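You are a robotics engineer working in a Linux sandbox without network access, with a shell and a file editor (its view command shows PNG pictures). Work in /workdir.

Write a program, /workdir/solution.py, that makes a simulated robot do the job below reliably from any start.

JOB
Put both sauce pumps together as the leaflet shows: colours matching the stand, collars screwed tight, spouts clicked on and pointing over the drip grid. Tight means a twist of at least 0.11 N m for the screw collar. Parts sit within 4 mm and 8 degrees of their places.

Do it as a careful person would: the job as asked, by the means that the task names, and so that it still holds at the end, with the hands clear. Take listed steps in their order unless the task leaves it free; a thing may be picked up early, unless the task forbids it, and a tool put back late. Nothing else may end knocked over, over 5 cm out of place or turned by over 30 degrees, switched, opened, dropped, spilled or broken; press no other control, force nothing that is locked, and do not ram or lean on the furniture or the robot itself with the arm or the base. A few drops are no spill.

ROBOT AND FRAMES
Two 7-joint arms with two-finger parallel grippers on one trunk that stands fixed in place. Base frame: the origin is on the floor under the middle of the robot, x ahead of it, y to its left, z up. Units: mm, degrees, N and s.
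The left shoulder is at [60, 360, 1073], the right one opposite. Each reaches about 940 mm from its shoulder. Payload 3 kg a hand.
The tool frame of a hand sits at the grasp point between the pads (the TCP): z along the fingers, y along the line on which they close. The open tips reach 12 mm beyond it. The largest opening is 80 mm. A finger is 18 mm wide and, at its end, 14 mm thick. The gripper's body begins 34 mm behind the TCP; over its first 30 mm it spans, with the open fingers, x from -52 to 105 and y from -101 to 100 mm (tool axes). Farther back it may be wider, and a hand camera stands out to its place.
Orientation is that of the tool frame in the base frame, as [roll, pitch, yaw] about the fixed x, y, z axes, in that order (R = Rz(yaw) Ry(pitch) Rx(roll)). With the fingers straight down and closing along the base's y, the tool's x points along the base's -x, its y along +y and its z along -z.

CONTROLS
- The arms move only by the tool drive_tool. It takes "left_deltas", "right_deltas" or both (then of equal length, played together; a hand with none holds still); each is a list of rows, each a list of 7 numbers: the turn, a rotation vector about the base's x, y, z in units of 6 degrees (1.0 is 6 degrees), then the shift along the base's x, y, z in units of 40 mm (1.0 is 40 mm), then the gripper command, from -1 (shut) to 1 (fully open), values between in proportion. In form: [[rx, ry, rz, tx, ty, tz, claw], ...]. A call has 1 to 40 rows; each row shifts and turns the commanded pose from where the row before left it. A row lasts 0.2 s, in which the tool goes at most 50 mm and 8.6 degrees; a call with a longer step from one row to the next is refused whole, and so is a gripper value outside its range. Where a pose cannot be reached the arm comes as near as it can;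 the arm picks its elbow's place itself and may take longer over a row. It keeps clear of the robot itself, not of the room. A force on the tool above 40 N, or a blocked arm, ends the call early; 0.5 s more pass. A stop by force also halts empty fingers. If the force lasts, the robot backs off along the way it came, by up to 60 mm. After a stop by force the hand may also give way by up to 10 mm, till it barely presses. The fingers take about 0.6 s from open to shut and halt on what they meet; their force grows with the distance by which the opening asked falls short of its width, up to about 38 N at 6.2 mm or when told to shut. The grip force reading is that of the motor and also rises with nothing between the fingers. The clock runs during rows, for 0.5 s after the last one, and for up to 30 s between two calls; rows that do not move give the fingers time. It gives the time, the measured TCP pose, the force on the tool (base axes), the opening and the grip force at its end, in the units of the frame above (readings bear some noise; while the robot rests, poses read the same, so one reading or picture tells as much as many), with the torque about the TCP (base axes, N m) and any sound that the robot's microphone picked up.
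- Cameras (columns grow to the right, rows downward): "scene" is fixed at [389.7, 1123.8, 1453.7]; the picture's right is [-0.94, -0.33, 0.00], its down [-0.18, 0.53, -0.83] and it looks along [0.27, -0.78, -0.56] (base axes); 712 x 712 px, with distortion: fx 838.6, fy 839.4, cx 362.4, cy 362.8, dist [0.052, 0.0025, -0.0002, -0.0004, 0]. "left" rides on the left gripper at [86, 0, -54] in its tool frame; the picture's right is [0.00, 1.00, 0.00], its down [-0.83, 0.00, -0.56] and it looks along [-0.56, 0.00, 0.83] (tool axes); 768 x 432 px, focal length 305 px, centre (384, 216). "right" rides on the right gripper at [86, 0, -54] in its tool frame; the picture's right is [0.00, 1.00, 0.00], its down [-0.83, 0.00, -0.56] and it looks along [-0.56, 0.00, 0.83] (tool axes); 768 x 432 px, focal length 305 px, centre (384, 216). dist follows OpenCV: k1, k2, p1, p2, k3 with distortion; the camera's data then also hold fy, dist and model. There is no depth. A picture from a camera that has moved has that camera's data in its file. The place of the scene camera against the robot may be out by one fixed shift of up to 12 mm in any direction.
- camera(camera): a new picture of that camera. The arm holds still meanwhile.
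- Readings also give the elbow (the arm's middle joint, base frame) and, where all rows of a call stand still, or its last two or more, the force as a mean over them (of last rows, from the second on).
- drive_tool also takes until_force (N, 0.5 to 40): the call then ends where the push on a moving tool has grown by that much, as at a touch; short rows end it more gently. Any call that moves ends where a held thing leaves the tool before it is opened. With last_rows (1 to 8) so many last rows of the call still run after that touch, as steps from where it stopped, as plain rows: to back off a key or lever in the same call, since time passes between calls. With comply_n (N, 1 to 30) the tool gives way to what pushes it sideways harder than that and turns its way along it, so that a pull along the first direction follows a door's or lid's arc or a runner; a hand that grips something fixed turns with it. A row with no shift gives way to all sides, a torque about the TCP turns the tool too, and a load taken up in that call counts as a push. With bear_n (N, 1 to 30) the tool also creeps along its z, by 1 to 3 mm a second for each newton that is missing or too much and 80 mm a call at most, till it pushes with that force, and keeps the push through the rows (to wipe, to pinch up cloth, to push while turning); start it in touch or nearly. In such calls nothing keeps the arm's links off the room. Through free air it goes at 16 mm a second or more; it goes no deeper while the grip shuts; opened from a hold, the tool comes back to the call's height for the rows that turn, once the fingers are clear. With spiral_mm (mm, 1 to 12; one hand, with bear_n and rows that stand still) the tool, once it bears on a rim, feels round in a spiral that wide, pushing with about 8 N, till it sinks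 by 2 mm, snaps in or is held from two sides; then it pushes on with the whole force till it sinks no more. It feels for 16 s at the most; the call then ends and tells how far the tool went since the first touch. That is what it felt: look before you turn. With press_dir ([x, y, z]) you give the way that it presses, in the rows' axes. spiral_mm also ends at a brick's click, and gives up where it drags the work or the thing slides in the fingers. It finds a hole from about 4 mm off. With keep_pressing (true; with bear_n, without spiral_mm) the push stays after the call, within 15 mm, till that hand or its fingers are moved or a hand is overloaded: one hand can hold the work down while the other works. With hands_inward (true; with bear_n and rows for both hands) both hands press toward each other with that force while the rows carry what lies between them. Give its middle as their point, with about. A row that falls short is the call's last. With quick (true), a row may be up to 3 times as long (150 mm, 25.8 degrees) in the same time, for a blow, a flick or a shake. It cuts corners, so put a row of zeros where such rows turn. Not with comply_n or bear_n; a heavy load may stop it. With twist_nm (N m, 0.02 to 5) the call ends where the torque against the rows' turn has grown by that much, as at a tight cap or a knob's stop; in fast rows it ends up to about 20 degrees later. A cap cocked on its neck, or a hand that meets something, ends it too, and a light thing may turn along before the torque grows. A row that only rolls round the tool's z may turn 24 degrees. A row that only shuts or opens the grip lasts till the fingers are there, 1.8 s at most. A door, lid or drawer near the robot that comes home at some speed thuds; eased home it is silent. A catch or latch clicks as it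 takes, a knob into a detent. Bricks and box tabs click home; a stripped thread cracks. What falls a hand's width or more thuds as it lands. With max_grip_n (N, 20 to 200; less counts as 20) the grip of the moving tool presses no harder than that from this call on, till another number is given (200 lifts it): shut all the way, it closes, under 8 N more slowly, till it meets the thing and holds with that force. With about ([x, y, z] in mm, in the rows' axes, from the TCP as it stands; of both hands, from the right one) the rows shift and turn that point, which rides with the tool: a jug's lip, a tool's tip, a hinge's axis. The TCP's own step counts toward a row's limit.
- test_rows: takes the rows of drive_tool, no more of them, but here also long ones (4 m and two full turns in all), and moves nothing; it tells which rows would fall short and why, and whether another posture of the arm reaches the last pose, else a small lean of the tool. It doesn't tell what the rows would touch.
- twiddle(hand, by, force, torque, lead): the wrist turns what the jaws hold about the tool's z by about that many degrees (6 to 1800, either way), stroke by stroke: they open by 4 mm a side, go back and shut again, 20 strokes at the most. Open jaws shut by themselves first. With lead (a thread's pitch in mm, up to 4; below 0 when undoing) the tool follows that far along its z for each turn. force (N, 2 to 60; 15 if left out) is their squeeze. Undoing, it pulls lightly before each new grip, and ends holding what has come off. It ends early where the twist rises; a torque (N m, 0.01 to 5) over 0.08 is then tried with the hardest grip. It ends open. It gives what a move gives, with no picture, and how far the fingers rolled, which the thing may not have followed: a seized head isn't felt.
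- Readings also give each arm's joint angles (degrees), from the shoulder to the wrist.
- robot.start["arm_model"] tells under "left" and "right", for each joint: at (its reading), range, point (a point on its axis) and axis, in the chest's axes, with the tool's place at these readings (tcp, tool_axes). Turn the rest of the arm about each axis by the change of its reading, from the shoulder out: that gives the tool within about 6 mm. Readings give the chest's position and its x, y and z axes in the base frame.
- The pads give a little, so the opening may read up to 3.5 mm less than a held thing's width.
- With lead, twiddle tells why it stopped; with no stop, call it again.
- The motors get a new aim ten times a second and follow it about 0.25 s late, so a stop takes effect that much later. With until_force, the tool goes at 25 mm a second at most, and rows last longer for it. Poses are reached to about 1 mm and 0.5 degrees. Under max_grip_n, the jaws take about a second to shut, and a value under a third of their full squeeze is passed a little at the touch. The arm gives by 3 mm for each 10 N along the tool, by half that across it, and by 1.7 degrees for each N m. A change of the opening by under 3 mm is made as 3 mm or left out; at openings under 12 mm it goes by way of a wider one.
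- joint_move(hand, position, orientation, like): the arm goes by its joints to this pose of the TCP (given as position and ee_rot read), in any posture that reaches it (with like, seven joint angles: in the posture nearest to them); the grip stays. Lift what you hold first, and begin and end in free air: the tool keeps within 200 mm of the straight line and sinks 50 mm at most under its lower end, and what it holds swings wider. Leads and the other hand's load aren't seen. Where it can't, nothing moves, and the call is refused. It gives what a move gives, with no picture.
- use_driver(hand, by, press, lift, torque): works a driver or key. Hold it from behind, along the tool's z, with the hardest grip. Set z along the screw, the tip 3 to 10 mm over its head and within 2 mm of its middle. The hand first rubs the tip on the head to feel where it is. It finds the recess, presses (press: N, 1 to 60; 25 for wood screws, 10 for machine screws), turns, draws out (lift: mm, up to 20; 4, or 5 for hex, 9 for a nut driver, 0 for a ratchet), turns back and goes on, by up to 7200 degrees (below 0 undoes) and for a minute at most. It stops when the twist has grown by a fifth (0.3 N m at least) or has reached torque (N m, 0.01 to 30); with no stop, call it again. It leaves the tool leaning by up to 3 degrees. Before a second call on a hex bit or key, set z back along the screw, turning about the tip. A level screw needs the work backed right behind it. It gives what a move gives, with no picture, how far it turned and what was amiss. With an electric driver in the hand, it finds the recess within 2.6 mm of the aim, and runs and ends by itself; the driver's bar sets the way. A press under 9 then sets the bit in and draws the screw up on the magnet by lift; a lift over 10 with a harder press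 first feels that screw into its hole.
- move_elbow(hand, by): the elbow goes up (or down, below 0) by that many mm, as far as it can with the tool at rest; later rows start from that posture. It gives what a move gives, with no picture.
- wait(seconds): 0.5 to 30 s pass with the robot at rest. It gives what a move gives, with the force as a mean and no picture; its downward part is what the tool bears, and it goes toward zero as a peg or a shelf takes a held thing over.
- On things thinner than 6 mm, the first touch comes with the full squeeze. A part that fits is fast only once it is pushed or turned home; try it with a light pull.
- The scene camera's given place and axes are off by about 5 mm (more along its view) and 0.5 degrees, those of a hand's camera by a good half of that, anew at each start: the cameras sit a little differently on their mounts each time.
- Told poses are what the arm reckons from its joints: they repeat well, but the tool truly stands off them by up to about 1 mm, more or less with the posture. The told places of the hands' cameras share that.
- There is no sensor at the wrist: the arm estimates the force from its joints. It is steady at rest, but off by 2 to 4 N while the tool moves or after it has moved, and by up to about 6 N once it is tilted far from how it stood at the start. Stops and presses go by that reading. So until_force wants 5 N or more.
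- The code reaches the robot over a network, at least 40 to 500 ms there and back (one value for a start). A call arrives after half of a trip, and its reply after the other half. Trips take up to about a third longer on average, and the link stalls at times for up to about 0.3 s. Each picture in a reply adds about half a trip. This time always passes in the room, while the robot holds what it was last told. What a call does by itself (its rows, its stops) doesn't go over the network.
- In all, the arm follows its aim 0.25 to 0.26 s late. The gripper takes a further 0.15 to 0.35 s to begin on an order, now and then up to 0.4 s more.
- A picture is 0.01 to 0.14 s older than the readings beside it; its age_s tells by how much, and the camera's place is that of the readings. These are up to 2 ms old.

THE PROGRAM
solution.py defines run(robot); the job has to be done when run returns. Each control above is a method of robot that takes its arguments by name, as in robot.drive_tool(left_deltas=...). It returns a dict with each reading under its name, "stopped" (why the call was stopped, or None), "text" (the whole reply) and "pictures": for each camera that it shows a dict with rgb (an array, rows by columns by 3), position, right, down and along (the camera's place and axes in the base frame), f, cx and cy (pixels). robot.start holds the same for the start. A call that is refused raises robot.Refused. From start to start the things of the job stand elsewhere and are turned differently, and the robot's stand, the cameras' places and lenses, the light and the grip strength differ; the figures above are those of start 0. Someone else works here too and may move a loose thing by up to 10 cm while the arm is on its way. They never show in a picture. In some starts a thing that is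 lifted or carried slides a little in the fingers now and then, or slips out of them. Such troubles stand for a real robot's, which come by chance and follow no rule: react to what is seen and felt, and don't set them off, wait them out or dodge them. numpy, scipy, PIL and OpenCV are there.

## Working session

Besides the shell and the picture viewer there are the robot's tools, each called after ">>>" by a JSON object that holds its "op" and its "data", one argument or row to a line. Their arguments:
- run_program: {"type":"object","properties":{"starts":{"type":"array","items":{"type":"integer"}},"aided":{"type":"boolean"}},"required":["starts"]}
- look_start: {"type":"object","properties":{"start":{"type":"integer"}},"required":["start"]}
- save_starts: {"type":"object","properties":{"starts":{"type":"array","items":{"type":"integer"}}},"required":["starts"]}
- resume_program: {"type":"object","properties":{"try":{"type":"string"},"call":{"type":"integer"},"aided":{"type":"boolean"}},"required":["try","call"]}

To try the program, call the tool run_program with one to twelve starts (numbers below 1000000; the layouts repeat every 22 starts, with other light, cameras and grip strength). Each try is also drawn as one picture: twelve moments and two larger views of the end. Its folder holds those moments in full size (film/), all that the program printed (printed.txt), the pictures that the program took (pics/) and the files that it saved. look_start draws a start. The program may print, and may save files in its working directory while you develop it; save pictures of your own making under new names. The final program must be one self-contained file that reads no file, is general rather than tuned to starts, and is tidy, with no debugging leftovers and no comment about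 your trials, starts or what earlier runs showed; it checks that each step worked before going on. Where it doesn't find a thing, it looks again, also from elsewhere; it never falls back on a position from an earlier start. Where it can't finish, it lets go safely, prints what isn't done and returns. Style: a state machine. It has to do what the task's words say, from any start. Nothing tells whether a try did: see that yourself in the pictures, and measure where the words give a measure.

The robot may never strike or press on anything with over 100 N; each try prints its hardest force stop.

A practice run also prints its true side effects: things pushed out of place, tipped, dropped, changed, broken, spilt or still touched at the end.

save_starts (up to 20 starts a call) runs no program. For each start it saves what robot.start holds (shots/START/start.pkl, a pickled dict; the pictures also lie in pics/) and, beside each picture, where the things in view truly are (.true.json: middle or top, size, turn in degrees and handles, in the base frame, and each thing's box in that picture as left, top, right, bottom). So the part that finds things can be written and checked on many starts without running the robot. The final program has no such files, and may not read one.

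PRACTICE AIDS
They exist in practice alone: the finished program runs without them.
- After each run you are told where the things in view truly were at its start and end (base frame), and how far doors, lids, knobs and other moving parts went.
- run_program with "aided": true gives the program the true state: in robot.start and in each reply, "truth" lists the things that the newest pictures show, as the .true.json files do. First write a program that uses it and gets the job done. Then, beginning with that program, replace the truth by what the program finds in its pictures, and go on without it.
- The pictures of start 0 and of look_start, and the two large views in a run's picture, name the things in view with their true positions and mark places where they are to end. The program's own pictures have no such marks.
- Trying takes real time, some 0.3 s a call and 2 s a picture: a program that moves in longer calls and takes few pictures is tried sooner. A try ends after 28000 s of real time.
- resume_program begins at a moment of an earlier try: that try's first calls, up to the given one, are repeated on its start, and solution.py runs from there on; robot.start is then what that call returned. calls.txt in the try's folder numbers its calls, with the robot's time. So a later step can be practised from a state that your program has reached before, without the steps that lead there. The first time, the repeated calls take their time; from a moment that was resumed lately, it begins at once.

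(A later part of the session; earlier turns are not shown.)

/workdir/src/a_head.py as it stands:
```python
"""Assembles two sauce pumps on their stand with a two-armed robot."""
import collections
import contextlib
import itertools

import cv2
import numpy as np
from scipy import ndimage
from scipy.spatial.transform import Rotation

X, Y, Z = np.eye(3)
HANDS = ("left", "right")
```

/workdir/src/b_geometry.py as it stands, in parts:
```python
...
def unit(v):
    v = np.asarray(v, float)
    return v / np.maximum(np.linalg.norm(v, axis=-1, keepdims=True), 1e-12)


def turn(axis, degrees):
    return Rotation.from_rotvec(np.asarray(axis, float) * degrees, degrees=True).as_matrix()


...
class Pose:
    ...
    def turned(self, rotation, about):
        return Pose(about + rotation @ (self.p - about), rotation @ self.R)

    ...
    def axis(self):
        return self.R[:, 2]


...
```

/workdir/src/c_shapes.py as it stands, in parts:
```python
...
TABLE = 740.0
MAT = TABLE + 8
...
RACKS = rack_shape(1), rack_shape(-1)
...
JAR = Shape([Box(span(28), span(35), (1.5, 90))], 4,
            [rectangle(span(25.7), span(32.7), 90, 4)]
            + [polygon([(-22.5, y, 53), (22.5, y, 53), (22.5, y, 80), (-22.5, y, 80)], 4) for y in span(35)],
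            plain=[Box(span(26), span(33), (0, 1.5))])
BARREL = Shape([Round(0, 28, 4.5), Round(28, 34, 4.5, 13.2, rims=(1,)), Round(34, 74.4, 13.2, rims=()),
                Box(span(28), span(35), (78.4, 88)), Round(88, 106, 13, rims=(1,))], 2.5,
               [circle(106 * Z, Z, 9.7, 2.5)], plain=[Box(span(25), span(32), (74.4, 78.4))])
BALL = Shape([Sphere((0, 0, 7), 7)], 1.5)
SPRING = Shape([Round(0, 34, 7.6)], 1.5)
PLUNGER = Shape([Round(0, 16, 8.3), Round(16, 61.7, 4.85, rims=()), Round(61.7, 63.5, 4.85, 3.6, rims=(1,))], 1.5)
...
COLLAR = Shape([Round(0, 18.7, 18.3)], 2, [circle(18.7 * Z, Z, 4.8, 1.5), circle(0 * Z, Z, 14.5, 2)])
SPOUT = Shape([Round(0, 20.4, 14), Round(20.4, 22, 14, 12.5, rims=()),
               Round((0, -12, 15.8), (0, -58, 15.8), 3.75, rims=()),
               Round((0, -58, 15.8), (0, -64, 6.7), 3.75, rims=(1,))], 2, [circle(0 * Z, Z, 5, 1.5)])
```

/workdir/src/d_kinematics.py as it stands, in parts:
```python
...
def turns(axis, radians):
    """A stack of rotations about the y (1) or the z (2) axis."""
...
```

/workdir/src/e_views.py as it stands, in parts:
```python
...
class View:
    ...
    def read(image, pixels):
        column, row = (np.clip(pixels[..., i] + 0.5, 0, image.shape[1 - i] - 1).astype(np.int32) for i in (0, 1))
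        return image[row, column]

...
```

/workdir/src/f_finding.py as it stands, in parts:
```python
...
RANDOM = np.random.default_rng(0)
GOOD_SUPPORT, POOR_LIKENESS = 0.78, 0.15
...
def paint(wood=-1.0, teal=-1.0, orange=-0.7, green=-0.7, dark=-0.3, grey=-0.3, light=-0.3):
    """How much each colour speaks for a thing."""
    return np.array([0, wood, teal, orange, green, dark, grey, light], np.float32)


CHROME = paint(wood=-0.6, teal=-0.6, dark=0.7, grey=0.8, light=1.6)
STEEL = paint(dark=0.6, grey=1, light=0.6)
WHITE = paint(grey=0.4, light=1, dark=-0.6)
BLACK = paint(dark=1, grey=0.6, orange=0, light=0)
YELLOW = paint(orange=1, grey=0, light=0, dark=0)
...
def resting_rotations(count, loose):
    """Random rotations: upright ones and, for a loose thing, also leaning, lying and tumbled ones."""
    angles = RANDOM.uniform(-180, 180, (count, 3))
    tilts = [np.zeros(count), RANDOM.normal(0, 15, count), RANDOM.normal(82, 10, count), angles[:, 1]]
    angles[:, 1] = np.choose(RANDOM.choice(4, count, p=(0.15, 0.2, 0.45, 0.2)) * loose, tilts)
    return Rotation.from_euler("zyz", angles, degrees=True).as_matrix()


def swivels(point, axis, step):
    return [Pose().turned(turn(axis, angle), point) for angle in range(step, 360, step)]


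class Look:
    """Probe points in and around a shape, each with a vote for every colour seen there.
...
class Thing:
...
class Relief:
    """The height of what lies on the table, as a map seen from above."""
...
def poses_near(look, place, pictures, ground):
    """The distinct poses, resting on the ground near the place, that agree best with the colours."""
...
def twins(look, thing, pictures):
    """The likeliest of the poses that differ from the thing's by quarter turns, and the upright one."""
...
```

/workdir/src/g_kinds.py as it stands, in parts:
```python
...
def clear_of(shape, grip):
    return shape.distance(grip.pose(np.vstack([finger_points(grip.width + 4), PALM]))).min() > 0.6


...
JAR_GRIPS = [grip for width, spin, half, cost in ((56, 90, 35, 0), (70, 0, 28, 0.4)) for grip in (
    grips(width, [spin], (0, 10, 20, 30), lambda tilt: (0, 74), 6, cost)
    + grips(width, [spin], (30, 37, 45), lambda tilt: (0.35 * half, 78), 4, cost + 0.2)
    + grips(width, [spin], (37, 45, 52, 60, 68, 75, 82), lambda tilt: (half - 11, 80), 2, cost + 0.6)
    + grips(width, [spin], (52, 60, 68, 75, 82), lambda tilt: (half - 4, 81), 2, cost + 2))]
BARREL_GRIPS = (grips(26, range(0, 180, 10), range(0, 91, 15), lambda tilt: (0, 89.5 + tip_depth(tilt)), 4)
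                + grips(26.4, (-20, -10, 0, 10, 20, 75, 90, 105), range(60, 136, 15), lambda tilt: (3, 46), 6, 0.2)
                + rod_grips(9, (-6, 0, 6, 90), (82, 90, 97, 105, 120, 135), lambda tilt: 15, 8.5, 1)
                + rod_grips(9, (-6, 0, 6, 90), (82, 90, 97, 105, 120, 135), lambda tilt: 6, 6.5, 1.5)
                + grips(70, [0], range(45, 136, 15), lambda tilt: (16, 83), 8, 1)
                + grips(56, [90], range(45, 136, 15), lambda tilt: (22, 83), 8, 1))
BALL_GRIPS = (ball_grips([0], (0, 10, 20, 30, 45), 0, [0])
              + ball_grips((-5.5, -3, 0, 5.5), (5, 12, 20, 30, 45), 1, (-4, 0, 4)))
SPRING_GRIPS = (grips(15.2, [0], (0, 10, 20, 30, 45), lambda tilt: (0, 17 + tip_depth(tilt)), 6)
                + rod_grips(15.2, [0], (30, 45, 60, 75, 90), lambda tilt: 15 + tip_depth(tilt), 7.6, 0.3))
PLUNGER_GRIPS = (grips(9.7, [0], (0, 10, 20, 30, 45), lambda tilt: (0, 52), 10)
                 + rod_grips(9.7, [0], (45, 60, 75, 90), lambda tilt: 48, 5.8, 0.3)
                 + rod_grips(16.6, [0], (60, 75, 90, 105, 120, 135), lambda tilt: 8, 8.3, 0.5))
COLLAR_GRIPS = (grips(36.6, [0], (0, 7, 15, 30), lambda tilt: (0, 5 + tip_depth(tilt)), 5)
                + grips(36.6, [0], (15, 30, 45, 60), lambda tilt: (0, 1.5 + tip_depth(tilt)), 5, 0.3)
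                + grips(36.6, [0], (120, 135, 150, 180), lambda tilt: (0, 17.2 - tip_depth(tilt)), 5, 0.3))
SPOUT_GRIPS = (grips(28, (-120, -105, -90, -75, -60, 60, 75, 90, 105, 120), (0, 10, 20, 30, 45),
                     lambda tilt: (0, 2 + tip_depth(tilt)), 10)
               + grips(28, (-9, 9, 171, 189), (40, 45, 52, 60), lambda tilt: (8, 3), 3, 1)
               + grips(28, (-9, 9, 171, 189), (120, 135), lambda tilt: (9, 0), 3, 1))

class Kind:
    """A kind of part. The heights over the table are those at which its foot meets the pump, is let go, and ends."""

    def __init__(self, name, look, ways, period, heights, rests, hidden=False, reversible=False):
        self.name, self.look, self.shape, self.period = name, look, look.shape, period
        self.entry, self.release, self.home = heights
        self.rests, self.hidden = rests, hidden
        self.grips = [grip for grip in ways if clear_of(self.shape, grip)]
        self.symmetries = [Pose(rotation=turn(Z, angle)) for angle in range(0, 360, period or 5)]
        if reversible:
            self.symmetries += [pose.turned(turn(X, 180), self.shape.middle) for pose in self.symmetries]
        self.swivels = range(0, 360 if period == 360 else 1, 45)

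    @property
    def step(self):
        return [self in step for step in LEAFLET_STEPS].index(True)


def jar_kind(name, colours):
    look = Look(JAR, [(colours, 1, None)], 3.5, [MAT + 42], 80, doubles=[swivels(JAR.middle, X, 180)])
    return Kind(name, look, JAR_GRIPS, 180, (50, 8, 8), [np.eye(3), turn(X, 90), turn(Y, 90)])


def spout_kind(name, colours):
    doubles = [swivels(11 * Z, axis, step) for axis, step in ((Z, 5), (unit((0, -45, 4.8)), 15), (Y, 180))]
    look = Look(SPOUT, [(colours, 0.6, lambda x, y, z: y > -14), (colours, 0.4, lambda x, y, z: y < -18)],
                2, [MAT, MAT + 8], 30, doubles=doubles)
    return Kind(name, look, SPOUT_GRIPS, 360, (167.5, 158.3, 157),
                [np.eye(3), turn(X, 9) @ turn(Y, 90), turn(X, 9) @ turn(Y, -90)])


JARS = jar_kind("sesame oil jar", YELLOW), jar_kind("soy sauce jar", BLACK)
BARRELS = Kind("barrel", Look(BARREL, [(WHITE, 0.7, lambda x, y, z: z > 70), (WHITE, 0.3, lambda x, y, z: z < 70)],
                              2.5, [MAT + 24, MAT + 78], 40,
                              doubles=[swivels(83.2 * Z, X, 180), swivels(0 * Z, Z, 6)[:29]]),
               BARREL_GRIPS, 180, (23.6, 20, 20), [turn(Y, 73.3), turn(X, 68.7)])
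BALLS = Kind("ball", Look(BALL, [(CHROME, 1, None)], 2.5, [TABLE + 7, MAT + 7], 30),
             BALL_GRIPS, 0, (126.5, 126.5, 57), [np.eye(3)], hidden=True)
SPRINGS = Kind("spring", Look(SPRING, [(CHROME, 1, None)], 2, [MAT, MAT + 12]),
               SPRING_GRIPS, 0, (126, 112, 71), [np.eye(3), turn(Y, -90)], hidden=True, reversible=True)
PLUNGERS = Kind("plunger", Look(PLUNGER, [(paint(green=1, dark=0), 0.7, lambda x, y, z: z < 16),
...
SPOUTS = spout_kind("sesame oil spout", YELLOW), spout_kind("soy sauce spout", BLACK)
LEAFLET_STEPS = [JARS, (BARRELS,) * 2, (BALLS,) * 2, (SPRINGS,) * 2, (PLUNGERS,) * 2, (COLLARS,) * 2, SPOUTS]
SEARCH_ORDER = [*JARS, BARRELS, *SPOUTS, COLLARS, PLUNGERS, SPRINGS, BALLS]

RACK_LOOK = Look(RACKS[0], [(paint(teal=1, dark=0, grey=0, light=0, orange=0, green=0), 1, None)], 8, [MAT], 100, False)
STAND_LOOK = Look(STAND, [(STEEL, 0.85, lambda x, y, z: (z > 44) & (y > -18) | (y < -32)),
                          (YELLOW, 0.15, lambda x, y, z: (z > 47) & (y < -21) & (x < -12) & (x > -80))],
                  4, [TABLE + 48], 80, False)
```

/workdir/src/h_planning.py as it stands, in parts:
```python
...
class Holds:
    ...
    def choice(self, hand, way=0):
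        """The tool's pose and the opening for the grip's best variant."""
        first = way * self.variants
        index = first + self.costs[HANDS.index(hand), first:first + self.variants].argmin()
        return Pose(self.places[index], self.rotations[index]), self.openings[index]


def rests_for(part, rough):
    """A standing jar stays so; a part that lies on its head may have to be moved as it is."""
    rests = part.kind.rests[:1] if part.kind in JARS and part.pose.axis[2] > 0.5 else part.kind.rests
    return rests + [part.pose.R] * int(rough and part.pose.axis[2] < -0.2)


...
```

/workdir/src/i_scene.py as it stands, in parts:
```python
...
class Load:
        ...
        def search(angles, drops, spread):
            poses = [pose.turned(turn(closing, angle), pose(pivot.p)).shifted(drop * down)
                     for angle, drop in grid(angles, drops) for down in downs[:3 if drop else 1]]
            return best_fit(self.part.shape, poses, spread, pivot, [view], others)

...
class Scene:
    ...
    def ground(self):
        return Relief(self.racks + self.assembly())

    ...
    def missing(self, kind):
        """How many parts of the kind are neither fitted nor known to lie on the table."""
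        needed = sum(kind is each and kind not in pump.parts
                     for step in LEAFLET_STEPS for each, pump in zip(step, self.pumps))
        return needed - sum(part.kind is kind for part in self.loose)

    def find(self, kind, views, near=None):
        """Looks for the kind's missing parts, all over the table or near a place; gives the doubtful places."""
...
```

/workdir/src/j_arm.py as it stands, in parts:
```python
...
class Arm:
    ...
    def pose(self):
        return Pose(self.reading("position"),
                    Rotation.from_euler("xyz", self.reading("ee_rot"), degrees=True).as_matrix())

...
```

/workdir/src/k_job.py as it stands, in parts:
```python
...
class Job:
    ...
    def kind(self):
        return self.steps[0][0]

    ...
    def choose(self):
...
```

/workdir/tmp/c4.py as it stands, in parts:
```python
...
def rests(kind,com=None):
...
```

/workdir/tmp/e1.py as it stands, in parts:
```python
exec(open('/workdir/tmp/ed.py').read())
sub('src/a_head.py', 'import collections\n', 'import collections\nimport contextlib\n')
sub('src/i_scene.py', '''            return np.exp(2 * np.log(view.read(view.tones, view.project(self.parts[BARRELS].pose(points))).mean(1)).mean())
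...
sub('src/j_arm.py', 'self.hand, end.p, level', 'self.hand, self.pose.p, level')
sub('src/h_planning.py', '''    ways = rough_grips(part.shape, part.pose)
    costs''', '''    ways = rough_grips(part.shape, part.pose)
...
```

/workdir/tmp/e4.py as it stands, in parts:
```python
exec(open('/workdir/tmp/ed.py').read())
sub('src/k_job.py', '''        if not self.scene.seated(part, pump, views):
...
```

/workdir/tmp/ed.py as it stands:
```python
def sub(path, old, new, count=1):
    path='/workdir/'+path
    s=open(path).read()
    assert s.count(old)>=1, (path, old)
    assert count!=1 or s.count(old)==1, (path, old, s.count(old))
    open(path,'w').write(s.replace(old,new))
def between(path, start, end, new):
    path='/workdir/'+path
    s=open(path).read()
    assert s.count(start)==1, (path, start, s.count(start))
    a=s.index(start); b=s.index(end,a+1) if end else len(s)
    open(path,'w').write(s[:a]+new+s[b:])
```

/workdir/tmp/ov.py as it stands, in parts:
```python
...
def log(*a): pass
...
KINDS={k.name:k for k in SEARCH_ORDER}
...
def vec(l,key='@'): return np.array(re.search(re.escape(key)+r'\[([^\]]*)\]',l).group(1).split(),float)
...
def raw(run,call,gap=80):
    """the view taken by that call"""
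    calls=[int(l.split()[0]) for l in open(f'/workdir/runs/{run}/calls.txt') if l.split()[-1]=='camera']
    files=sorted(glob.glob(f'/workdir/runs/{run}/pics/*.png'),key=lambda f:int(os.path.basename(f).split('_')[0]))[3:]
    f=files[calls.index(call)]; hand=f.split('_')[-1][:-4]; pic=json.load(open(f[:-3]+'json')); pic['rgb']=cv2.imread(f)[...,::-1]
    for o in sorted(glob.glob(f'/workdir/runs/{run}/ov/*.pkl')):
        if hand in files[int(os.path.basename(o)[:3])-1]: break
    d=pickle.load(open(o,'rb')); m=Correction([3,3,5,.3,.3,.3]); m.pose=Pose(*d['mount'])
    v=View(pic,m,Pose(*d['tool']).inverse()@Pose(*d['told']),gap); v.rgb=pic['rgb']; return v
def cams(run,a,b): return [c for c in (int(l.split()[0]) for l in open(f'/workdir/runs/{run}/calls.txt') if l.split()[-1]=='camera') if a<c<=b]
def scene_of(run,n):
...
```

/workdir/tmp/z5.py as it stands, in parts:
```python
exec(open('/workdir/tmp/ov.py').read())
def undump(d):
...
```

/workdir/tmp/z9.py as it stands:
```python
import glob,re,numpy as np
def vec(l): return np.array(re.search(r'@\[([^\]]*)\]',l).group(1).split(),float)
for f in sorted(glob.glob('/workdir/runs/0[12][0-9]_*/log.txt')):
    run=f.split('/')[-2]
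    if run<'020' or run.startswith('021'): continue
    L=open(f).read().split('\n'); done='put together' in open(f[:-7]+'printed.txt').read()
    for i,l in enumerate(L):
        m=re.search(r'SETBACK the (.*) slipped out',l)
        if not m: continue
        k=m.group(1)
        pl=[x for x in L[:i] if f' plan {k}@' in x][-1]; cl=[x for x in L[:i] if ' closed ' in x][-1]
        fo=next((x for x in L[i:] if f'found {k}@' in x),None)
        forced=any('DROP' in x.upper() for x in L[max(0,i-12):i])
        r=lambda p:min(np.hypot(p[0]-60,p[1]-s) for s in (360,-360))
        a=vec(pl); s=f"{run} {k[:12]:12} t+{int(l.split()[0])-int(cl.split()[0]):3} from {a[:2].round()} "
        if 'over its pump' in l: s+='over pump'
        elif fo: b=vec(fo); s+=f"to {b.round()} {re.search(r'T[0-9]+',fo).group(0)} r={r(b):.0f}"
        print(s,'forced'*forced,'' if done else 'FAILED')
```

```bash
cd /workdir && sed -n 1,91p src/f_finding.py; sed -n 154,326p src/f_finding.py; cat dev.py | tail -45
```

```text
# --------------------------------------------------------------------------
# Finding things by their colours
# --------------------------------------------------------------------------

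RANDOM = np.random.default_rng(0)
GOOD_SUPPORT, POOR_LIKENESS = 0.78, 0.15
LEVEL = (8, 8, 0.01, 0.001, 0.001, 4)


def paint(wood=-1.0, teal=-1.0, orange=-0.7, green=-0.7, dark=-0.3, grey=-0.3, light=-0.3):
    """How much each colour speaks for a thing."""
    return np.array([0, wood, teal, orange, green, dark, grey, light], np.float32)


CHROME = paint(wood=-0.6, teal=-0.6, dark=0.7, grey=0.8, light=1.6)
STEEL = paint(dark=0.6, grey=1, light=0.6)
WHITE = paint(grey=0.4, light=1, dark=-0.6)
BLACK = paint(dark=1, grey=0.6, orange=0, light=0)
YELLOW = paint(orange=1, grey=0, light=0, dark=0)


def outline_probes(shape, count, where):
    """Random points of the shape's possible outlines, and the outward directions there."""
    eyes = 500 * unit(RANDOM.normal(size=(8, 3)))
    points = np.vstack([solid.edges(shape.step) for solid in shape.outlined]
                       + [solid.limbs(eye, shape.step) for solid in shape.outlined for eye in eyes])[:, :3]
    points = points[(shape.distance(points) > -0.5) & (where(*points.T) if where else True)]
    points = RANDOM.permutation(points)[:count]
    slopes = [shape.distance(points + 2 * axis) - shape.distance(points - 2 * axis) for axis in np.eye(3)]
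    return points, unit(np.transpose(slopes))


def resting_rotations(count, loose):
    """Random rotations: upright ones and, for a loose thing, also leaning, lying and tumbled ones."""
    angles = RANDOM.uniform(-180, 180, (count, 3))
    tilts = [np.zeros(count), RANDOM.normal(0, 15, count), RANDOM.normal(82, 10, count), angles[:, 1]]
    angles[:, 1] = np.choose(RANDOM.choice(4, count, p=(0.15, 0.2, 0.45, 0.2)) * loose, tilts)
    return Rotation.from_euler("zyz", angles, degrees=True).as_matrix()


def swivels(point, axis, step):
    return [Pose().turned(turn(axis, angle), point) for angle in range(step, 360, step)]


class Look:
    """Probe points in and around a shape, each with a vote for every colour seen there.

    Its doubles are families of poses, in its own frame, in which the shape looks much the same."""

    def __init__(self, shape, patches, rim, levels, count=60, loose=True, doubles=()):
        self.shape, self.levels, self.loose, self.doubles = shape, levels, loose, doubles
        self.votes = patches[0][0]
        groups = []
        for colours, weight, where in patches:
            points, outward = outline_probes(shape, count, where)
            groups += [(points - rim * outward, colours, weight),
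                       (points + rim * outward, -np.clip(colours, 0, 1), 0.6 * weight)]
        self.bulk = groups[0][0].mean(0)
        self.probes = np.vstack([points for points, _, _ in groups]) - self.bulk
        self.table = np.vstack([np.tile(colours, (len(points), 1)) for points, colours, _ in groups])
        self.weights = np.concatenate([np.full(len(points), weight / len(points)) for points, _, weight in groups])

    def likeness(self, places, rotations, pictures):
        """How well each pose of the bulk agrees with the pictures (pairs of a view and its open colours)."""
        points = placed(self.probes, places, rotations).astype(np.float32)
        total, count = np.zeros(points.shape[:2]), np.full(points.shape[:2], 0.5)
        for view, colours in pictures:
            seen = view.read(colours, view.project(points))
            total += self.table[np.arange(len(self.table)), seen]
            count += seen != UNKNOWN
        return (total / count) @ self.weights


class Thing:
    def __init__(self, shape, pose):
        self.shape, self.pose = shape, pose
        self.support = self.likeness = 0.0

    def merit(self):
        return self.support + 0.5 * self.likeness

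    @property
    def middle(self):
        return self.pose(self.shape.middle)

    def pieces(self):
        return [self.pose(solid.corners) for solid in self.shape.solids]



def ball_blob(pictures, middle):
    """Where near the given middle a ball mirrors the room (its rim mirrors the ground), and how plainly."""
    cell, half, reach = 0.5, 48, 16
    votes = plan_view(pictures, paint(wood=-0.4, dark=0.7, grey=1, light=1), middle[2] + 1.4,
                      middle[:2] - half * cell, (2 * half + 1,) * 2, cell)
    blobs = ndimage.gaussian_filter(votes, 4 / cell) - ndimage.gaussian_filter(votes, 8 / cell)
    blobs = blobs[half - reach:half + reach + 1, half - reach:half + reach + 1]
    offset = np.array(np.unravel_index(blobs.argmax(), blobs.shape)) - reach
    return middle + cell * np.append(offset, 0), blobs.max() * (np.abs(offset).max() < reach)


def climb(rate, places, rotations, shift, spread, climbers=8, rounds=18):
    """Improves the best of many poses by random steps of shrinking size."""
    merits = rate(places, rotations)
    best = np.argsort(-merits)[:climbers]
    places, rotations, merits = places[best], rotations[best], merits[best]
    for size in np.geomspace(1, 0.2, rounds):
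        steps = size * RANDOM.normal(size=(16 * climbers, 6)) * (RANDOM.random((16 * climbers, 6)) < 0.6)
        turned = Rotation.from_rotvec(steps[:, 3:] * spread, degrees=True).as_matrix() @ np.tile(rotations, (16, 1, 1))
        moved = np.tile(places, (16, 1)) + steps[:, :3] * shift
        tried = rate(moved, turned)
        best = tried.reshape(16, -1).argmax(0) * climbers + np.arange(climbers)
        better = tried[best] > merits
        places[better], rotations[better], merits[better] = (v[best][better] for v in (moved, turned, tried))
    order = np.argsort(-merits)
    return places[order], rotations[order], merits[order]


def poses_near(look, place, pictures, ground):
    """The distinct poses, resting on the ground near the place, that agree best with the colours."""
    shape, loose = look.shape, look.loose
    corners = shape.corners - look.bulk

    def height(places, rotations):
        return ground.clearance(placed(corners, places, rotations))

    def rate(places, rotations):
        return (look.likeness(places, rotations, pictures)
                - 0.01 * np.maximum(np.abs(height(places, rotations)) - 3, 0))

    rotations = resting_rotations(700, loose)
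    places = np.append(place, 0) + RANDOM.normal(0, 0.2 * shape.radius, (len(rotations), 3))
    places[:, 2] -= height(places, rotations)
    found = climb(rate, places, rotations, (0.08 * shape.radius + 1) * np.array([1, 1, loose]),
                  np.array([9, 9, 14] if loose else [0, 0, 6]))
    poses = []
    for place, rotation, merit in zip(*found):
        pose = Pose(place - rotation @ look.bulk, rotation)
        if merit > found[2][0] - 0.2 and all(mismatch(shape, pose, other) > 3 for other in poses):
            poses.append(pose)
    return poses[:4]


def mismatch(shape, pose, other):
    """How far a shape at one pose stands out of itself at another."""
    return shape.distance(other.local(pose(shape.corners))).max()


def open_colours(views, explained, table=None):
    """Pairs of a view and its colours, without the fingers, the explained things and what lies off the table."""
    pictures = []
    for view in views:
        closed = view.blind | view.silhouette([piece for thing in explained for piece in thing.pieces()], 3)
        if table is not None:
            closed |= ~view.silhouette([table], -3)
        pictures.append((view, np.where(closed, UNKNOWN, view.colours).astype(np.uint8)))
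    return pictures


def nearest_pictures(pictures, point, count=9):
    ranges = [np.linalg.norm(view.camera.p - point) + 1000 * view.read(view.blind, view.project(point))
              for view, _ in pictures]
    return [pictures[i] for i in np.argsort(ranges)[:count] if ranges[i] < 900]


def likeness_of(look, pose, pictures):
    return float(look.likeness(pose(look.bulk)[None], pose.R[None], pictures)[0])


def twins(look, thing, pictures):
    """The likeliest of the poses that differ from the thing's by quarter turns, and the upright one."""
    bulk, rotation = thing.pose(look.bulk), thing.pose.R
    if not look.loose:
        return [thing.pose.turned(turn(Z, 180), thing.middle)]
    rotations = rotation @ Rotation.create_group("O").as_matrix()
    likeness = look.likeness(np.tile(bulk, (len(rotations), 1)), rotations, pictures)
    chosen = [*rotations[np.argsort(-likeness)[:5]], align(thing.pose.axis + 1e-3 * X, Z) @ rotation]
    return [Pose(bulk - rotation @ look.bulk, rotation) for rotation in chosen]


def recognise(look, place, pictures, known, ground):
    """The thing near the place whose colours and outline agree best with the pictures."""
    pictures = nearest_pictures(pictures, np.append(place, MAT + 20))
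    views = [view for view, _ in pictures]
    spread = np.array([5, 5, 3, 8, 8, 8] if look.loose else LEVEL)
    widths = (9, 6, 4, 3, 2) if look.shape.radius > 50 else (5, 3, 2, 2)

    def fitted(pose):
        thing = Thing(look.shape, pose)
        fit([Freedom([thing], spread)], views, known, widths)
        thing.support = edge_support(thing, views, known)
        corners = thing.pose(look.shape.corners)
        sunk = (np.minimum(ground.under(corners), MAT) - corners[:, 2]).max()
        thing.likeness = likeness_of(look, thing.pose, pictures) - 0.03 * max(sunk - 4, 0)
        return thing

    poses = poses_near(look, place, pictures, ground)
    best = max(map(fitted, poses), key=Thing.merit)
    if best.support < GOOD_SUPPORT and best.likeness > POOR_LIKENESS:
        best = max(best, *map(fitted, twins(look, best, pictures)), key=Thing.merit)
    for family in look.doubles if best.likeness > 0 else ():
        double = best_fit(look.shape, [best.pose @ pose for pose in family], spread, Pose(look.bulk), views, known)
        best = max(best, fitted(double.pose), key=Thing.merit)
    for _ in range(6 * look.loose):
        if best.support > GOOD_SUPPORT or best.likeness < POOR_LIKENESS:
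            break
        shaken = Pose(best.middle) @ nudge(RANDOM.normal(size=6) * np.minimum(spread, (3, 3, 2, 8, 8, 8)))
        best = max(best, fitted(shaken @ Pose(-best.middle) @ best.pose), key=Thing.merit)
    return best


def recognise_ball(look, place, pictures, known, ground):
    """The ball near the place, on whichever of the levels around it agrees best with the pictures."""
    pictures = nearest_pictures(pictures, np.append(place, MAT))
    balls = []
    for level in np.unique(np.rint(ground.under(np.append(place, 0) + circle(0 * Z, Z, 6, 4)[:, :3]))):
        middle, _ = ball_blob(pictures, np.append(place, level) + BALL.middle)
        balls.append(Thing(BALL, Pose(middle - BALL.middle)))
        balls[-1].support = edge_support(balls[-1], [view for view, _ in pictures], known)
        balls[-1].likeness = likeness_of(look, balls[-1].pose, pictures)
    return max(balls, key=Thing.merit)


def largest_patch(pictures, votes, threshold, bridge):
    """The convex outline of the largest patch of the given colours at the table's height."""
    low, cell = np.array([400, -700]), 4
    mask = ndimage.binary_opening(plan_view(pictures, votes, TABLE, low, (250, 450), cell) > threshold, iterations=3)
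    patches, _ = ndimage.label(ndimage.binary_dilation(mask, iterations=bridge // cell))
    cells = np.argwhere(mask & (patches == np.bincount(patches[mask], minlength=1).argmax()))
    if not len(cells):
        return None
    hull = low + cell * cv2.approxPolyDP(cv2.convexHull(cells.astype(np.int32)), 1.5, True)[:, 0]
    return np.column_stack([hull, np.full(len(hull), TABLE)])


def find_table(pictures):
    return largest_patch(pictures, paint(wood=1, teal=1, dark=-1, grey=-1, light=-1), 0.15, 32)


def find_leaflet(pictures):
    """The leaflet's lower edge is the long side of the white patch that faces the robot."""
    outline = largest_patch(pictures, paint(light=1, grey=1, dark=0, orange=0), 0.3, 4)
    if outline is None:
        return None
    sides = np.roll(outline, -1, 0) - outline
    front = np.argmin(sides[:, 1])
    pose = Pose(outline[front] + sides[front] / 2, turn(Z, heading(sides[front])))
    leaflet = Thing(LEAFLET, pose @ Pose(-LEAFLET.corners[:, 1].min() * Y))
    fit([Freedom([leaflet], LEVEL)], [view for view, _ in pictures], [], (12, 8, 5, 3))
    return leaflet


def find_rack(pictures, look, place):
    """The rack at the place: either of the mirror images, any way round."""
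    pictures = nearest_pictures(pictures, np.append(place, MAT))
    views = [view for view, _ in pictures]
    pose = poses_near(look, place, pictures, Relief([]))[0]
    racks = [Thing(shape, pose @ Pose(rotation=turn(Z, angle))) for shape in RACKS for angle in (0, 90, 180, 270)]
    for rack in racks:
        fit([Freedom([rack], LEVEL)], views, [], (12, 8, 5, 3))
        rack.support = edge_support(rack, views, [])
    return max(racks, key=Thing.merit)

def log(*args):
    out = []
    for a in args:
        if isinstance(a, Part): out.append(_part(a))
        elif isinstance(a, View): out.append(_overlay(a))
        elif isinstance(a, (float, np.floating)): out.append(f"{a:.2f}")
        else: out.append(str(a))
    with open('log.txt', 'a') as f: f.write(f"{DEV['clock']:.0f} #{DEV['n']} " + ' '.join(out) + '\n')

class _Robot:
    def __init__(self, robot): self._r = robot; self.start = robot.start; self.Refused = robot.Refused
    def __getattr__(self, name):
        def call(**k):
            r = getattr(self._r, name)(**k); DEV['n'] += 1; DEV['clock'] = r.get('clock', DEV['clock'])
            if name == 'camera': DEV['truth'] = r.get('truth'); DEV['pics'] += 1
            for line in r.get('text', '').split('\n'):
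                if 'heard' in line: log('   >>', line)
            return r
        return call

def _dropping(job, chance):
    rng, done, pick = np.random.default_rng(int(job.arm.robot.start['left_position'][0] * 10 + job.arm.robot.start['right_position'][1] * 77) % 99991), set(), Job.pick
    def dropping_pick(self):
        _, part, hand, grip, tool, opening, stopover = self.transfer
        key = len(self.steps)
        if key in done or rng.random() > chance * (0.3 if part.kind in (BALLS, *JARS) else 1): done.add(key); return pick(self)
        done.add(key); self.use(hand); self.grasp(part, grip, tool, opening); arm = self.arm; rise = hover_rise(part.kind, part.pose)
        arm.slide(12 * Z, step=6); self.feel_load()
        if rng.random() < 0.6:
            arm.slide(rng.uniform(0, rise - 40) * Z, step=18); v = 14 * Z
        else:
            arm.slide((rise + 50) * Z, step=18); self.feel_load(); d = (self.pump.seat(0).p - part.middle) * (1, 1, 0); arm.slide(d * rng.uniform(0, 0.6), step=30); v = 10 * unit(d)
        arm.opening = min(grip.width + 25, 80); arm.slide(4 * v, step=np.linalg.norm(v) + .1); arm.slide(60 * Z, step=20); arm.grip(0); log('DROPPED', arm.pose.p); self.feel_load()
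        raise Setback('not dropped')
    Job.pick = dropping_pick

def run(robot):
    DEV['job'] = job = Job(_Robot(robot))
    if os.path.exists('/workdir/steps.txt'): job.steps = job.steps[:int(open('/workdir/steps.txt').read())]
    if os.path.exists('/workdir/drops.txt'): _dropping(job, float(open('/workdir/drops.txt').read()))
    try: job.run()
    except Exception:
        log(traceback.format_exc()); print(traceback.format_exc()[-600:])
    log('cpu', time.process_time())
```

```bash
cd /workdir
cp -r src tmp/src_028; for f in runs/02[0-8]_*/log.txt; do awk -v r=$(basename $(dirname $f)) '/ plan .*ROUGH/{p=$0; sub(/@.*\] T/," T",p); sub(/ err.*/,"",p); w=1; next} w&&/closed|SETBACK/{print r, substr(p,1,50), "=>", $0; w=0}' $f; done | cut -c1-150; cat tmp/c5.py; grep -n "cores\|\.hides(" src/*.py
```

```text
022_start13 176 #100 plan soy sauce jar T89 right 9.02 [22.3 - => 197 #108 closed 69.90 72.94
022_start22 122 #65 plan sesame oil jar T89 left 8.58 [ -0.1 - => 141 #73 closed 56.00 58.33
023_start27 995 #471 plan plunger T95 left 10.92 [ 2.3  1.1 30 => 1036 #479 closed 28.80 63.61
023_start31 309 #153 plan soy sauce jar T89 right 9.17 [-19.1  => 327 #161 closed 70.30 72.90
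023_start31 1443 #689 plan soy sauce spout T90 right 8.69 [1.9 => 1465 #699 closed 31.40 33.59
023_start33 1595 #876 plan soy sauce spout T180 left 14.02 [ 0 => 1622 #887 closed 28.10 28.08
023_start37 1028 #574 plan sesame oil spout T90 left 12.28 [ 2 => 1043 #582 closed 32.80 34.76
024_start227 142 #76 plan sesame oil jar T89.1 left 8.31 [-1.9  => 167 #84 closed 68.90 70.24
024_start228 213 #103 plan soy sauce jar T90.0 right 9.57 [-23. => 233 #111 closed 0.00 58.60
026_start251 1064 #539 plan sesame oil spout T180.0 left 18.47  => 1085 #547 closed 26.90 28.06
028_start266 238 #123 plan sesame oil jar T168.1 left 20.78 [24 => 249 #125 SETBACK the sesame oil jar is no longer where it was
028_start266 259 #129 plan sesame oil jar T169.9 left 11.90 [-1 => 271 #133 SETBACK the sesame oil jar is no longer where it was
028_start266 362 #186 plan sesame oil jar T90.0 left 12.53 [-18 => 382 #194 closed 1.60 64.20
028_start266 398 #203 plan sesame oil jar T170.6 left 13.61 [ - => 411 #207 SETBACK the sesame oil jar is no longer where it was
028_start271 151 #68 plan sesame oil jar T90.1 left 11.37 [ 19. => 177 #76 closed 0.00 61.21
028_start271 199 #87 plan sesame oil jar T90.0 left 11.82 [-18. => 227 #95 closed 1.00 64.74
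028_start271 386 #162 plan sesame oil jar T89.9 left 15.05 [ 18 => 410 #170 closed 0.00 59.47
# coverage of natural rest poses
exec(open('/workdir/tmp/p1.py').read().split("if __name__")[0])
def up(t,h): return align(turn(Z,h)@turn(Y,t)@Z+1e-6*X,Z)
RESTS={'jar':[(0,0),(90,0),(90,90),(180,0)],'barrel':[(73.3,0),(68.7,90),(129.8,0),(140.8,90),(180,0)],'spout':[(0,0),(171.6,90),(90,9),(90,171)],'collar':[(0,0),(90,0),(180,0)],'plunger':[(94.2,0),(0,0)],'spring':[(90,0),(0,0)],'ball':[(0,0)]}
KD=dict(jar=JARS[0],barrel=BARRELS,spout=SPOUTS[0],collar=COLLARS,plunger=PLUNGERS,spring=SPRINGS,ball=BALLS)
def lean(R): return round(angle_between(-R[:,2],Z))
def case(a):
    name,rest,seed=a; kind=KD[name]; rng=np.random.default_rng(seed)
    sc=undump(pickle.load(open(f'/workdir/tmp/scene{seed%22}.pkl','rb')))
    for step in LEAFLET_STEPS[:kind.step]:
        for k,pump in zip(step,sc.pumps):
            c=[p for p in sc.loose if p.kind is k]
            if c: sc.loose.remove(c[0]); c[0].pose=pump.seat(k.home); pump.parts[k]=c[0]
    part=[p for p in sc.loose if p.kind is kind][0]; pump=sc.pumps[0]; rel=Relief(sc.things(part)); home=part.middle
    for _ in range(3000):
        R=turn(Z,rng.uniform(0,360))@up(*rest); s=rng.uniform(0,1); xy=(home*s+(1-s)*pump.seat(0).p)+rng.normal(0,50,3); xy[2]=0
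        pts=xy+(np.vstack([kind.shape.corners,kind.shape.edges[:,:3]])-kind.shape.middle)@R.T; h=rel.under(pts)
        if np.ptp(h)<.1 and h.max()<749 and xy[0]>620: break
    part.pose=Pose(xy+(h.max()-pts[:,2].min())*Z-R@kind.shape.middle,R); first=part.middle; globals().update(SC=sc,PART=part); msg=''; t0=time.time()
    for leg in range(6):
        tr=sc.next_transfer([part],pump,[]) if kind not in JARS else sc.plan(part,pump)
        if tr is None or not np.isfinite(tr.cost):
            su=Surroundings(sc.things(part)); rg=best_rough_grips(part,su,[]); near=min((t.shape.distance(t.pose.local(part.pose(part.shape.corners))).min(),getattr(getattr(t,'kind',0),'name','stand' if t is sc.stand else 'leaf')) for t in sc.things(part) if t.shape not in RACKS)
            msg+=f'FAIL take{part.taking_cost(sc.things(part)):.0f} rough{len(rg)} stops{len(stopovers(part,rests_for(part,True),su,sc.table))} near{near[0]:.0f}{near[1][-6:]} at{sc.stand.pose.local(part.middle)}'; break
        if tr.part is not part: msg+='['+tr.part.kind.name[-3:]+']'
        msg+=f"{tr.hand[0]}{lean(tr.tool.R)}"+'~'*tr.grip.rough
        if tr.stopover is None: break
        msg+=f">T{angle_between(tr.stopover.axis,Z):.0f},"; tr.part.pose=tr.stopover
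    else: msg+='LOOP'
    return name,rest,seed,first,msg,time.time()-t0
if __name__=='__main__':
    from multiprocessing import Pool
    names=[a for a in sys.argv[1:] if not a.isdigit()] or RESTS; n=int(([a for a in sys.argv[1:] if a.isdigit()]+[10])[0])
    with Pool(2) as p:
        for name in names:
            for rest in RESTS[name]:
                R=p.map(case,[(name,rest,s) for s in range(n)],1)
                bad=[r for r in R if 'FAIL' in r[4] or 'LOOP' in r[4]]
                print(name,rest,f'{len(bad)}/{n} bad',[(r[2],r[3][:2].round().tolist(),r[4]) for r in bad[:5]],'ok:',[r[4] for r in R if r not in bad][:4] if False else [r[4] for r in R if 'FAIL' not in r[4] and 'LOOP' not in r[4]][:0],f'{max(r[5] for r in R):.0f}s',flush=True)
src/b_geometry.py:121:    def cores(self):
src/b_geometry.py:138:    def cores(self):
src/b_geometry.py:163:    def cores(self):
src/b_geometry.py:220:            hidden[near] = np.any([s.hides(eye, points[near], grow) for s in self.solids], 0)
src/b_geometry.py:226:        return samples[~self.hides(eye, samples[:, :3], -0.12)]
src/e_views.py:106:                seen[seen] = ~other.shape.hides(other.pose.local(camera.p), other.pose.local(points[seen]), -0.7)
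src/g_kinds.py:44:        for core in np.vstack([solid.cores() for solid in shape.outlined]):
```

```bash
cd /workdir && cat > tmp/z10.py <<'E'
# replay of searches for slipped parts: z10.py half reps [kind regex]
exec(open('/workdir/tmp/ov.py').read())
import time
cv2.setNumThreads(1)
cases=[]
for f in sorted(glob.glob('/workdir/runs/02[2-8]_*/log.txt')):
    run=f.split('/')[-2]; L=open(f).read().split('\n'); ov=None; start=None
    if not glob.glob(f'/workdir/runs/{run}/ov/*.pkl'): continue
    for i,l in enumerate(L):
        n=re.findall(r'<(\d+)>',l)
        if n: ov=int(n[-1])
        m=re.search(r'SETBACK the (.*) (slipped out of the fingers$|can.t be taken|was not gripped|is no longer where)',l)
        if m and m.group(1) in KINDS: start=(m.group(1),int(l.split()[1][1:]),ov); continue
        if start and re.search(f'(found|hint) {start[0]}',l):
            k,a,o=start; start=None; b=int(l.split()[1][1:])
            fo=[x for x in L[i:] if f'found {k}@' in x and float(x.split()[-2])>0.64]
            if fo and re.search(sys.argv[3],k) and float(re.search(r' T([0-9.]+)',fo[0]).group(1))>30 and 0<len(cams(run,a,b))<=4: cases.append((run,k,a,b,o,vec(fo[0])))
ok=tot=0; t0=time.time()
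for run,k,a,b,o,true in cases[int(sys.argv[1])::2]:
    sc=scene_of(run,o); kind=KINDS[k]; V=[raw(run,c) for c in cams(run,a,b)]
    sc.loose=[p for p in sc.loose if not(p.kind is kind and np.linalg.norm((p.middle-true)[:2])<70)]
    if sc.missing(kind)<1: continue
    res=[]
    for rep in range(int(sys.argv[2])):
        keep=list(sc.loose); sc.find(kind,V,true); new=sc.loose[len(keep):]; sc.loose=keep
        res.append((round(float(min(np.linalg.norm(p.middle-true) for p in new)))) if new else None); tot+=1; ok+=res[-1] is not None and res[-1]<5
    print(run,k,a,len(V),res,flush=True)
print(ok,tot,round(time.time()-t0))
E
(python tmp/z10.py 0 3 jar > tmp/a.txt 2>&1 &); python tmp/z10.py 1 3 jar > tmp/b.txt 2>&1; sleep 20; cat tmp/a.txt tmp/b.txt
```

```text
022_start13 soy sauce jar 91 4 [148, 148, None]
024_start227 sesame oil jar 59 4 [None, None, None]
024_start228 soy sauce jar 114 4 [0, 0, 0]
028_start266 sesame oil jar 107 2 [0, 0, 0]
028_start266 sesame oil jar 115 2 [0, 1, 0]
028_start266 sesame oil jar 125 2 [0, 0, 0]
028_start266 sesame oil jar 138 2 [1, 1, 1]
028_start271 sesame oil jar 79 3 [0, None, 0]
028_start271 sesame oil jar 106 2 [None, 0, 0]
028_start271 sesame oil jar 114 2 [1, None, None]
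028_start271 sesame oil jar 179 1 [5, None, None]
20 33 34
022_start22 sesame oil jar 56 4 [None, None, None]
024_start228 soy sauce jar 86 4 [1, 1, None]
028_start266 sesame oil jar 58 2 [1, None, None]
028_start266 sesame oil jar 111 2 [33, 0, 0]
028_start266 sesame oil jar 119 2 [33, 0, 0]
028_start266 sesame oil jar 133 2 [0, None, None]
028_start271 sesame oil jar 59 4 [0, 0, 0]
028_start271 sesame oil jar 98 3 [0, 0, 0]
028_start271 sesame oil jar 110 2 [None, 0, None]
028_start271 sesame oil jar 173 2 [0, 0, 0]
18 30 28
```

```bash
cd /workdir && python - <<'E'
exec(open('/workdir/tmp/ed.py').read())
f='src/f_finding.py'
between(f,'def resting_rotations','def swivels','''def random_rotations(count, rest):
    """The rest turned any way on the table; without one, upright, leaning, lying and tumbled rotations."""
    angles = RANDOM.uniform(-180, 180, (count, 3))
    if rest is not None:
        return turns(2, np.radians(angles[:, 0])) @ rest
    tilts = [np.zeros(count), RANDOM.normal(0, 15, count), RANDOM.normal(82, 10, count), angles[:, 1]]
    angles[:, 1] = np.choose(RANDOM.choice(4, count, p=(0.15, 0.2, 0.45, 0.2)), tilts)
    return Rotation.from_euler("zyz", angles, degrees=True).as_matrix()


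''')
sub(f,'''    Its doubles are families of poses, in its own frame, in which the shape looks much the same."""

    def __init__(self, shape, patches, rim, levels, count=60, loose=True, doubles=()):
        self.shape, self.levels, self.loose, self.doubles = shape, levels, loose, doubles
''','''    Its rests are the rotations in which it stands or lies on flat ground. Its doubles are families of poses,
    in its own frame, in which the shape looks much the same."""

    def __init__(self, shape, patches, rim, levels, count=60, rests=(UPRIGHT,), loose=True, doubles=()):
        self.shape, self.levels, self.rests, self.loose, self.doubles = shape, levels, list(rests), loose, doubles
''')
sub(f,'''def poses_near(look, place, pictures, ground):
    """The distinct poses, resting on the ground near the place, that agree best with the colours."""
    shape, loose = look.shape, look.loose
''','''def poses_near(look, place, pictures, ground, rest):
    """The distinct poses on the ground near the place, in this rest or in any, that agree best with the colours."""
    shape, loose = look.shape, rest is None
''')
sub(f,'rotations = resting_rotations(700, loose)','rotations = random_rotations(700, rest)')
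sub(f,'''    poses = poses_near(look, place, pictures, ground)
    best = max(map(fitted, poses), key=Thing.merit)
    if best.support < GOOD_SUPPORT and best.likeness > POOR_LIKENESS:
        best = max(best, *map(fitted, twins(look, best, pictures)), key=Thing.merit)
''','''    poses = poses_near(look, place, pictures, ground, None if look.loose else UPRIGHT)
    best = max(map(fitted, poses), key=Thing.merit)
    if best.support < GOOD_SUPPORT and best.likeness > POOR_LIKENESS:
        poses = [pose for rest in look.rests for pose in poses_near(look, place, pictures, ground, rest)]
        best = max(best, *map(fitted, poses + twins(look, best, pictures)), key=Thing.merit)
''')
sub(f,'poses_near(look, place, pictures, Relief([]))[0]','poses_near(look, place, pictures, Relief([]), UPRIGHT)[0]')
sub('src/a_head.py','X, Y, Z = np.eye(3)','X, Y, Z = UPRIGHT = np.eye(3)')
g='src/g_kinds.py'
between(g,'class Kind:','LEAFLET_STEPS = ','''class Kind:
    """A kind of part. The heights over the table are those at which its foot meets the pump, is let go, and ends."""

    def __init__(self, name, look, ways, period, heights, hidden=False, reversible=False):
        self.name, self.look, self.shape, self.period, self.hidden = name, look, look.shape, period, hidden
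        self.entry, self.release, self.home = heights
        self.grips = [grip for grip in ways if clear_of(self.shape, grip)]
        self.symmetries = [Pose(rotation=turn(Z, angle)) for angle in range(0, 360, period or 5)]
        if reversible:
            self.symmetries += [pose.turned(turn(X, 180), self.shape.middle) for pose in self.symmetries]
        self.swivels = range(0, 360 if period == 360 else 1, 45)

    @property
    def step(self):
        return [self in step for step in LEAFLET_STEPS].index(True)


def jar_kind(name, colours):
    look = Look(JAR, [(colours, 1, None)], 3.5, [MAT + 42], 80, [UPRIGHT, turn(X, 90), turn(Y, 90)],
                doubles=[swivels(JAR.middle, X, 180)])
    return Kind(name, look, JAR_GRIPS, 180, (50, 8, 8))


def spout_kind(name, colours):
    doubles = [swivels(11 * Z, axis, step) for axis, step in ((Z, 5), (unit((0, -45, 4.8)), 15), (Y, 180))]
    look = Look(SPOUT, [(colours, 0.6, lambda x, y, z: y > -14), (colours, 0.4, lambda x, y, z: y < -18)], 2,
                [MAT, MAT + 8], 30, [UPRIGHT, turn(X, 9) @ turn(Y, 90), turn(X, 9) @ turn(Y, -90)], doubles=doubles)
    return Kind(name, look, SPOUT_GRIPS, 360, (167.5, 158.3, 157))


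JARS = jar_kind("sesame oil jar", YELLOW), jar_kind("soy sauce jar", BLACK)
BARRELS = Kind("barrel", Look(BARREL, [(WHITE, 0.7, lambda x, y, z: z > 70), (WHITE, 0.3, lambda x, y, z: z < 70)],
                              2.5, [MAT + 24, MAT + 78], 40, [turn(Y, 73.3), turn(X, 68.7)],
                              doubles=[swivels(83.2 * Z, X, 180), swivels(0 * Z, Z, 6)[:29]]),
               BARREL_GRIPS, 180, (23.6, 20, 20))
BALLS = Kind("ball", Look(BALL, [(CHROME, 1, None)], 2.5, [TABLE + 7, MAT + 7], 30),
             BALL_GRIPS, 0, (126.5, 126.5, 57), hidden=True)
SPRINGS = Kind("spring", Look(SPRING, [(CHROME, 1, None)], 2, [MAT, MAT + 12], 60, [UPRIGHT, turn(Y, -90)]),
               SPRING_GRIPS, 0, (126, 112, 71), hidden=True, reversible=True)
PLUNGERS = Kind("plunger", Look(PLUNGER, [(paint(green=1, dark=0), 0.7, lambda x, y, z: z < 16),
                                          (CHROME, 0.3, lambda x, y, z: z > 18)],
                                2, [MAT, MAT + 8], 30, [UPRIGHT, turn(Y, -94.3)]),
                PLUNGER_GRIPS, 0, (126, 104.3, 104.3))
COLLARS = Kind("collar", Look(COLLAR, [(STEEL, 1, None)], 2.5, [MAT, MAT + 8], 60, [UPRIGHT, turn(Y, -90)],
                              doubles=[swivels(COLLAR.middle, X, 180)]),
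               COLLAR_GRIPS, 0, (167.5, 121.5, 112))
SPOUTS = spout_kind("sesame oil spout", YELLOW), spout_kind("soy sauce spout", BLACK)
''')
sub(g,'''RACK_LOOK = Look(RACKS[0], [(paint(teal=1, dark=0, grey=0, light=0, orange=0, green=0), 1, None)], 8, [MAT], 100, False)''',
'''RACK_LOOK = Look(RACKS[0], [(paint(teal=1, dark=0, grey=0, light=0, orange=0, green=0), 1, None)],
                 8, [MAT], 100, loose=False)''')
sub(g,'4, [TABLE + 48], 80, False)','4, [TABLE + 48], 80, loose=False)')
sub('src/h_planning.py','part.kind.rests[:1] if part.kind in JARS and part.pose.axis[2] > 0.5 else part.kind.rests','[UPRIGHT] if part.kind in JARS and part.pose.axis[2] > 0.5 else part.kind.look.rests')
E
grep -n "\.rests\|np.eye(3)" src/*.py | cut -c1-140
(python tmp/z10.py 0 3 jar > tmp/a.txt 2>&1 &); python tmp/z10.py 1 3 jar > tmp/b.txt 2>&1; sleep 25; cat tmp/a.txt tmp/b.txt
```

```text
src/a_head.py:11:X, Y, Z = UPRIGHT = np.eye(3)
src/b_geometry.py:47:    def __init__(self, position=(0, 0, 0), rotation=np.eye(3)):
src/b_geometry.py:136:        super().__init__(np.vstack([np.eye(3), -np.eye(3)]), grid(x, y, z))
src/f_finding.py:31:    slopes = [shape.distance(points + 2 * axis) - shape.distance(points - 2 * axis) for axis in np.eye(3)]
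src/f_finding.py:56:        self.shape, self.levels, self.rests, self.loose, self.doubles = shape, levels, list(rests), loose, doubles
src/f_finding.py:267:        poses = [pose for rest in look.rests for pose in poses_near(look, place, pictures, ground, rest)]
src/h_planning.py:111:    rests = [UPRIGHT] if part.kind in JARS and part.pose.axis[2] > 0.5 else part.kind.look.rests
022_start13 soy sauce jar 91 4 [148, 148, 148]
024_start227 sesame oil jar 59 4 [None, None, None]
024_start228 soy sauce jar 114 4 [0, 0, 0]
028_start266 sesame oil jar 107 2 [0, 0, 0]
028_start266 sesame oil jar 115 2 [0, 3, 0]
028_start266 sesame oil jar 125 2 [0, 0, 0]
028_start266 sesame oil jar 138 2 [1, 1, 1]
028_start271 sesame oil jar 79 3 [0, 0, 0]
028_start271 sesame oil jar 106 2 [0, 0, 0]
028_start271 sesame oil jar 114 2 [1, 1, 1]
028_start271 sesame oil jar 179 1 [4, 3, 4]
27 33 35
022_start22 sesame oil jar 56 4 [None, None, None]
024_start228 soy sauce jar 86 4 [None, 1, 1]
028_start266 sesame oil jar 58 2 [1, 1, 1]
028_start266 sesame oil jar 111 2 [0, 0, 0]
028_start266 sesame oil jar 119 2 [0, 0, 0]
028_start266 sesame oil jar 133 2 [0, 0, 0]
028_start271 sesame oil jar 59 4 [0, 0, 0]
028_start271 sesame oil jar 98 3 [0, 0, 0]
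028_start271 sesame oil jar 110 2 [0, 0, 0]
028_start271 sesame oil jar 173 2 [0, 0, 0]
26 30 37
```

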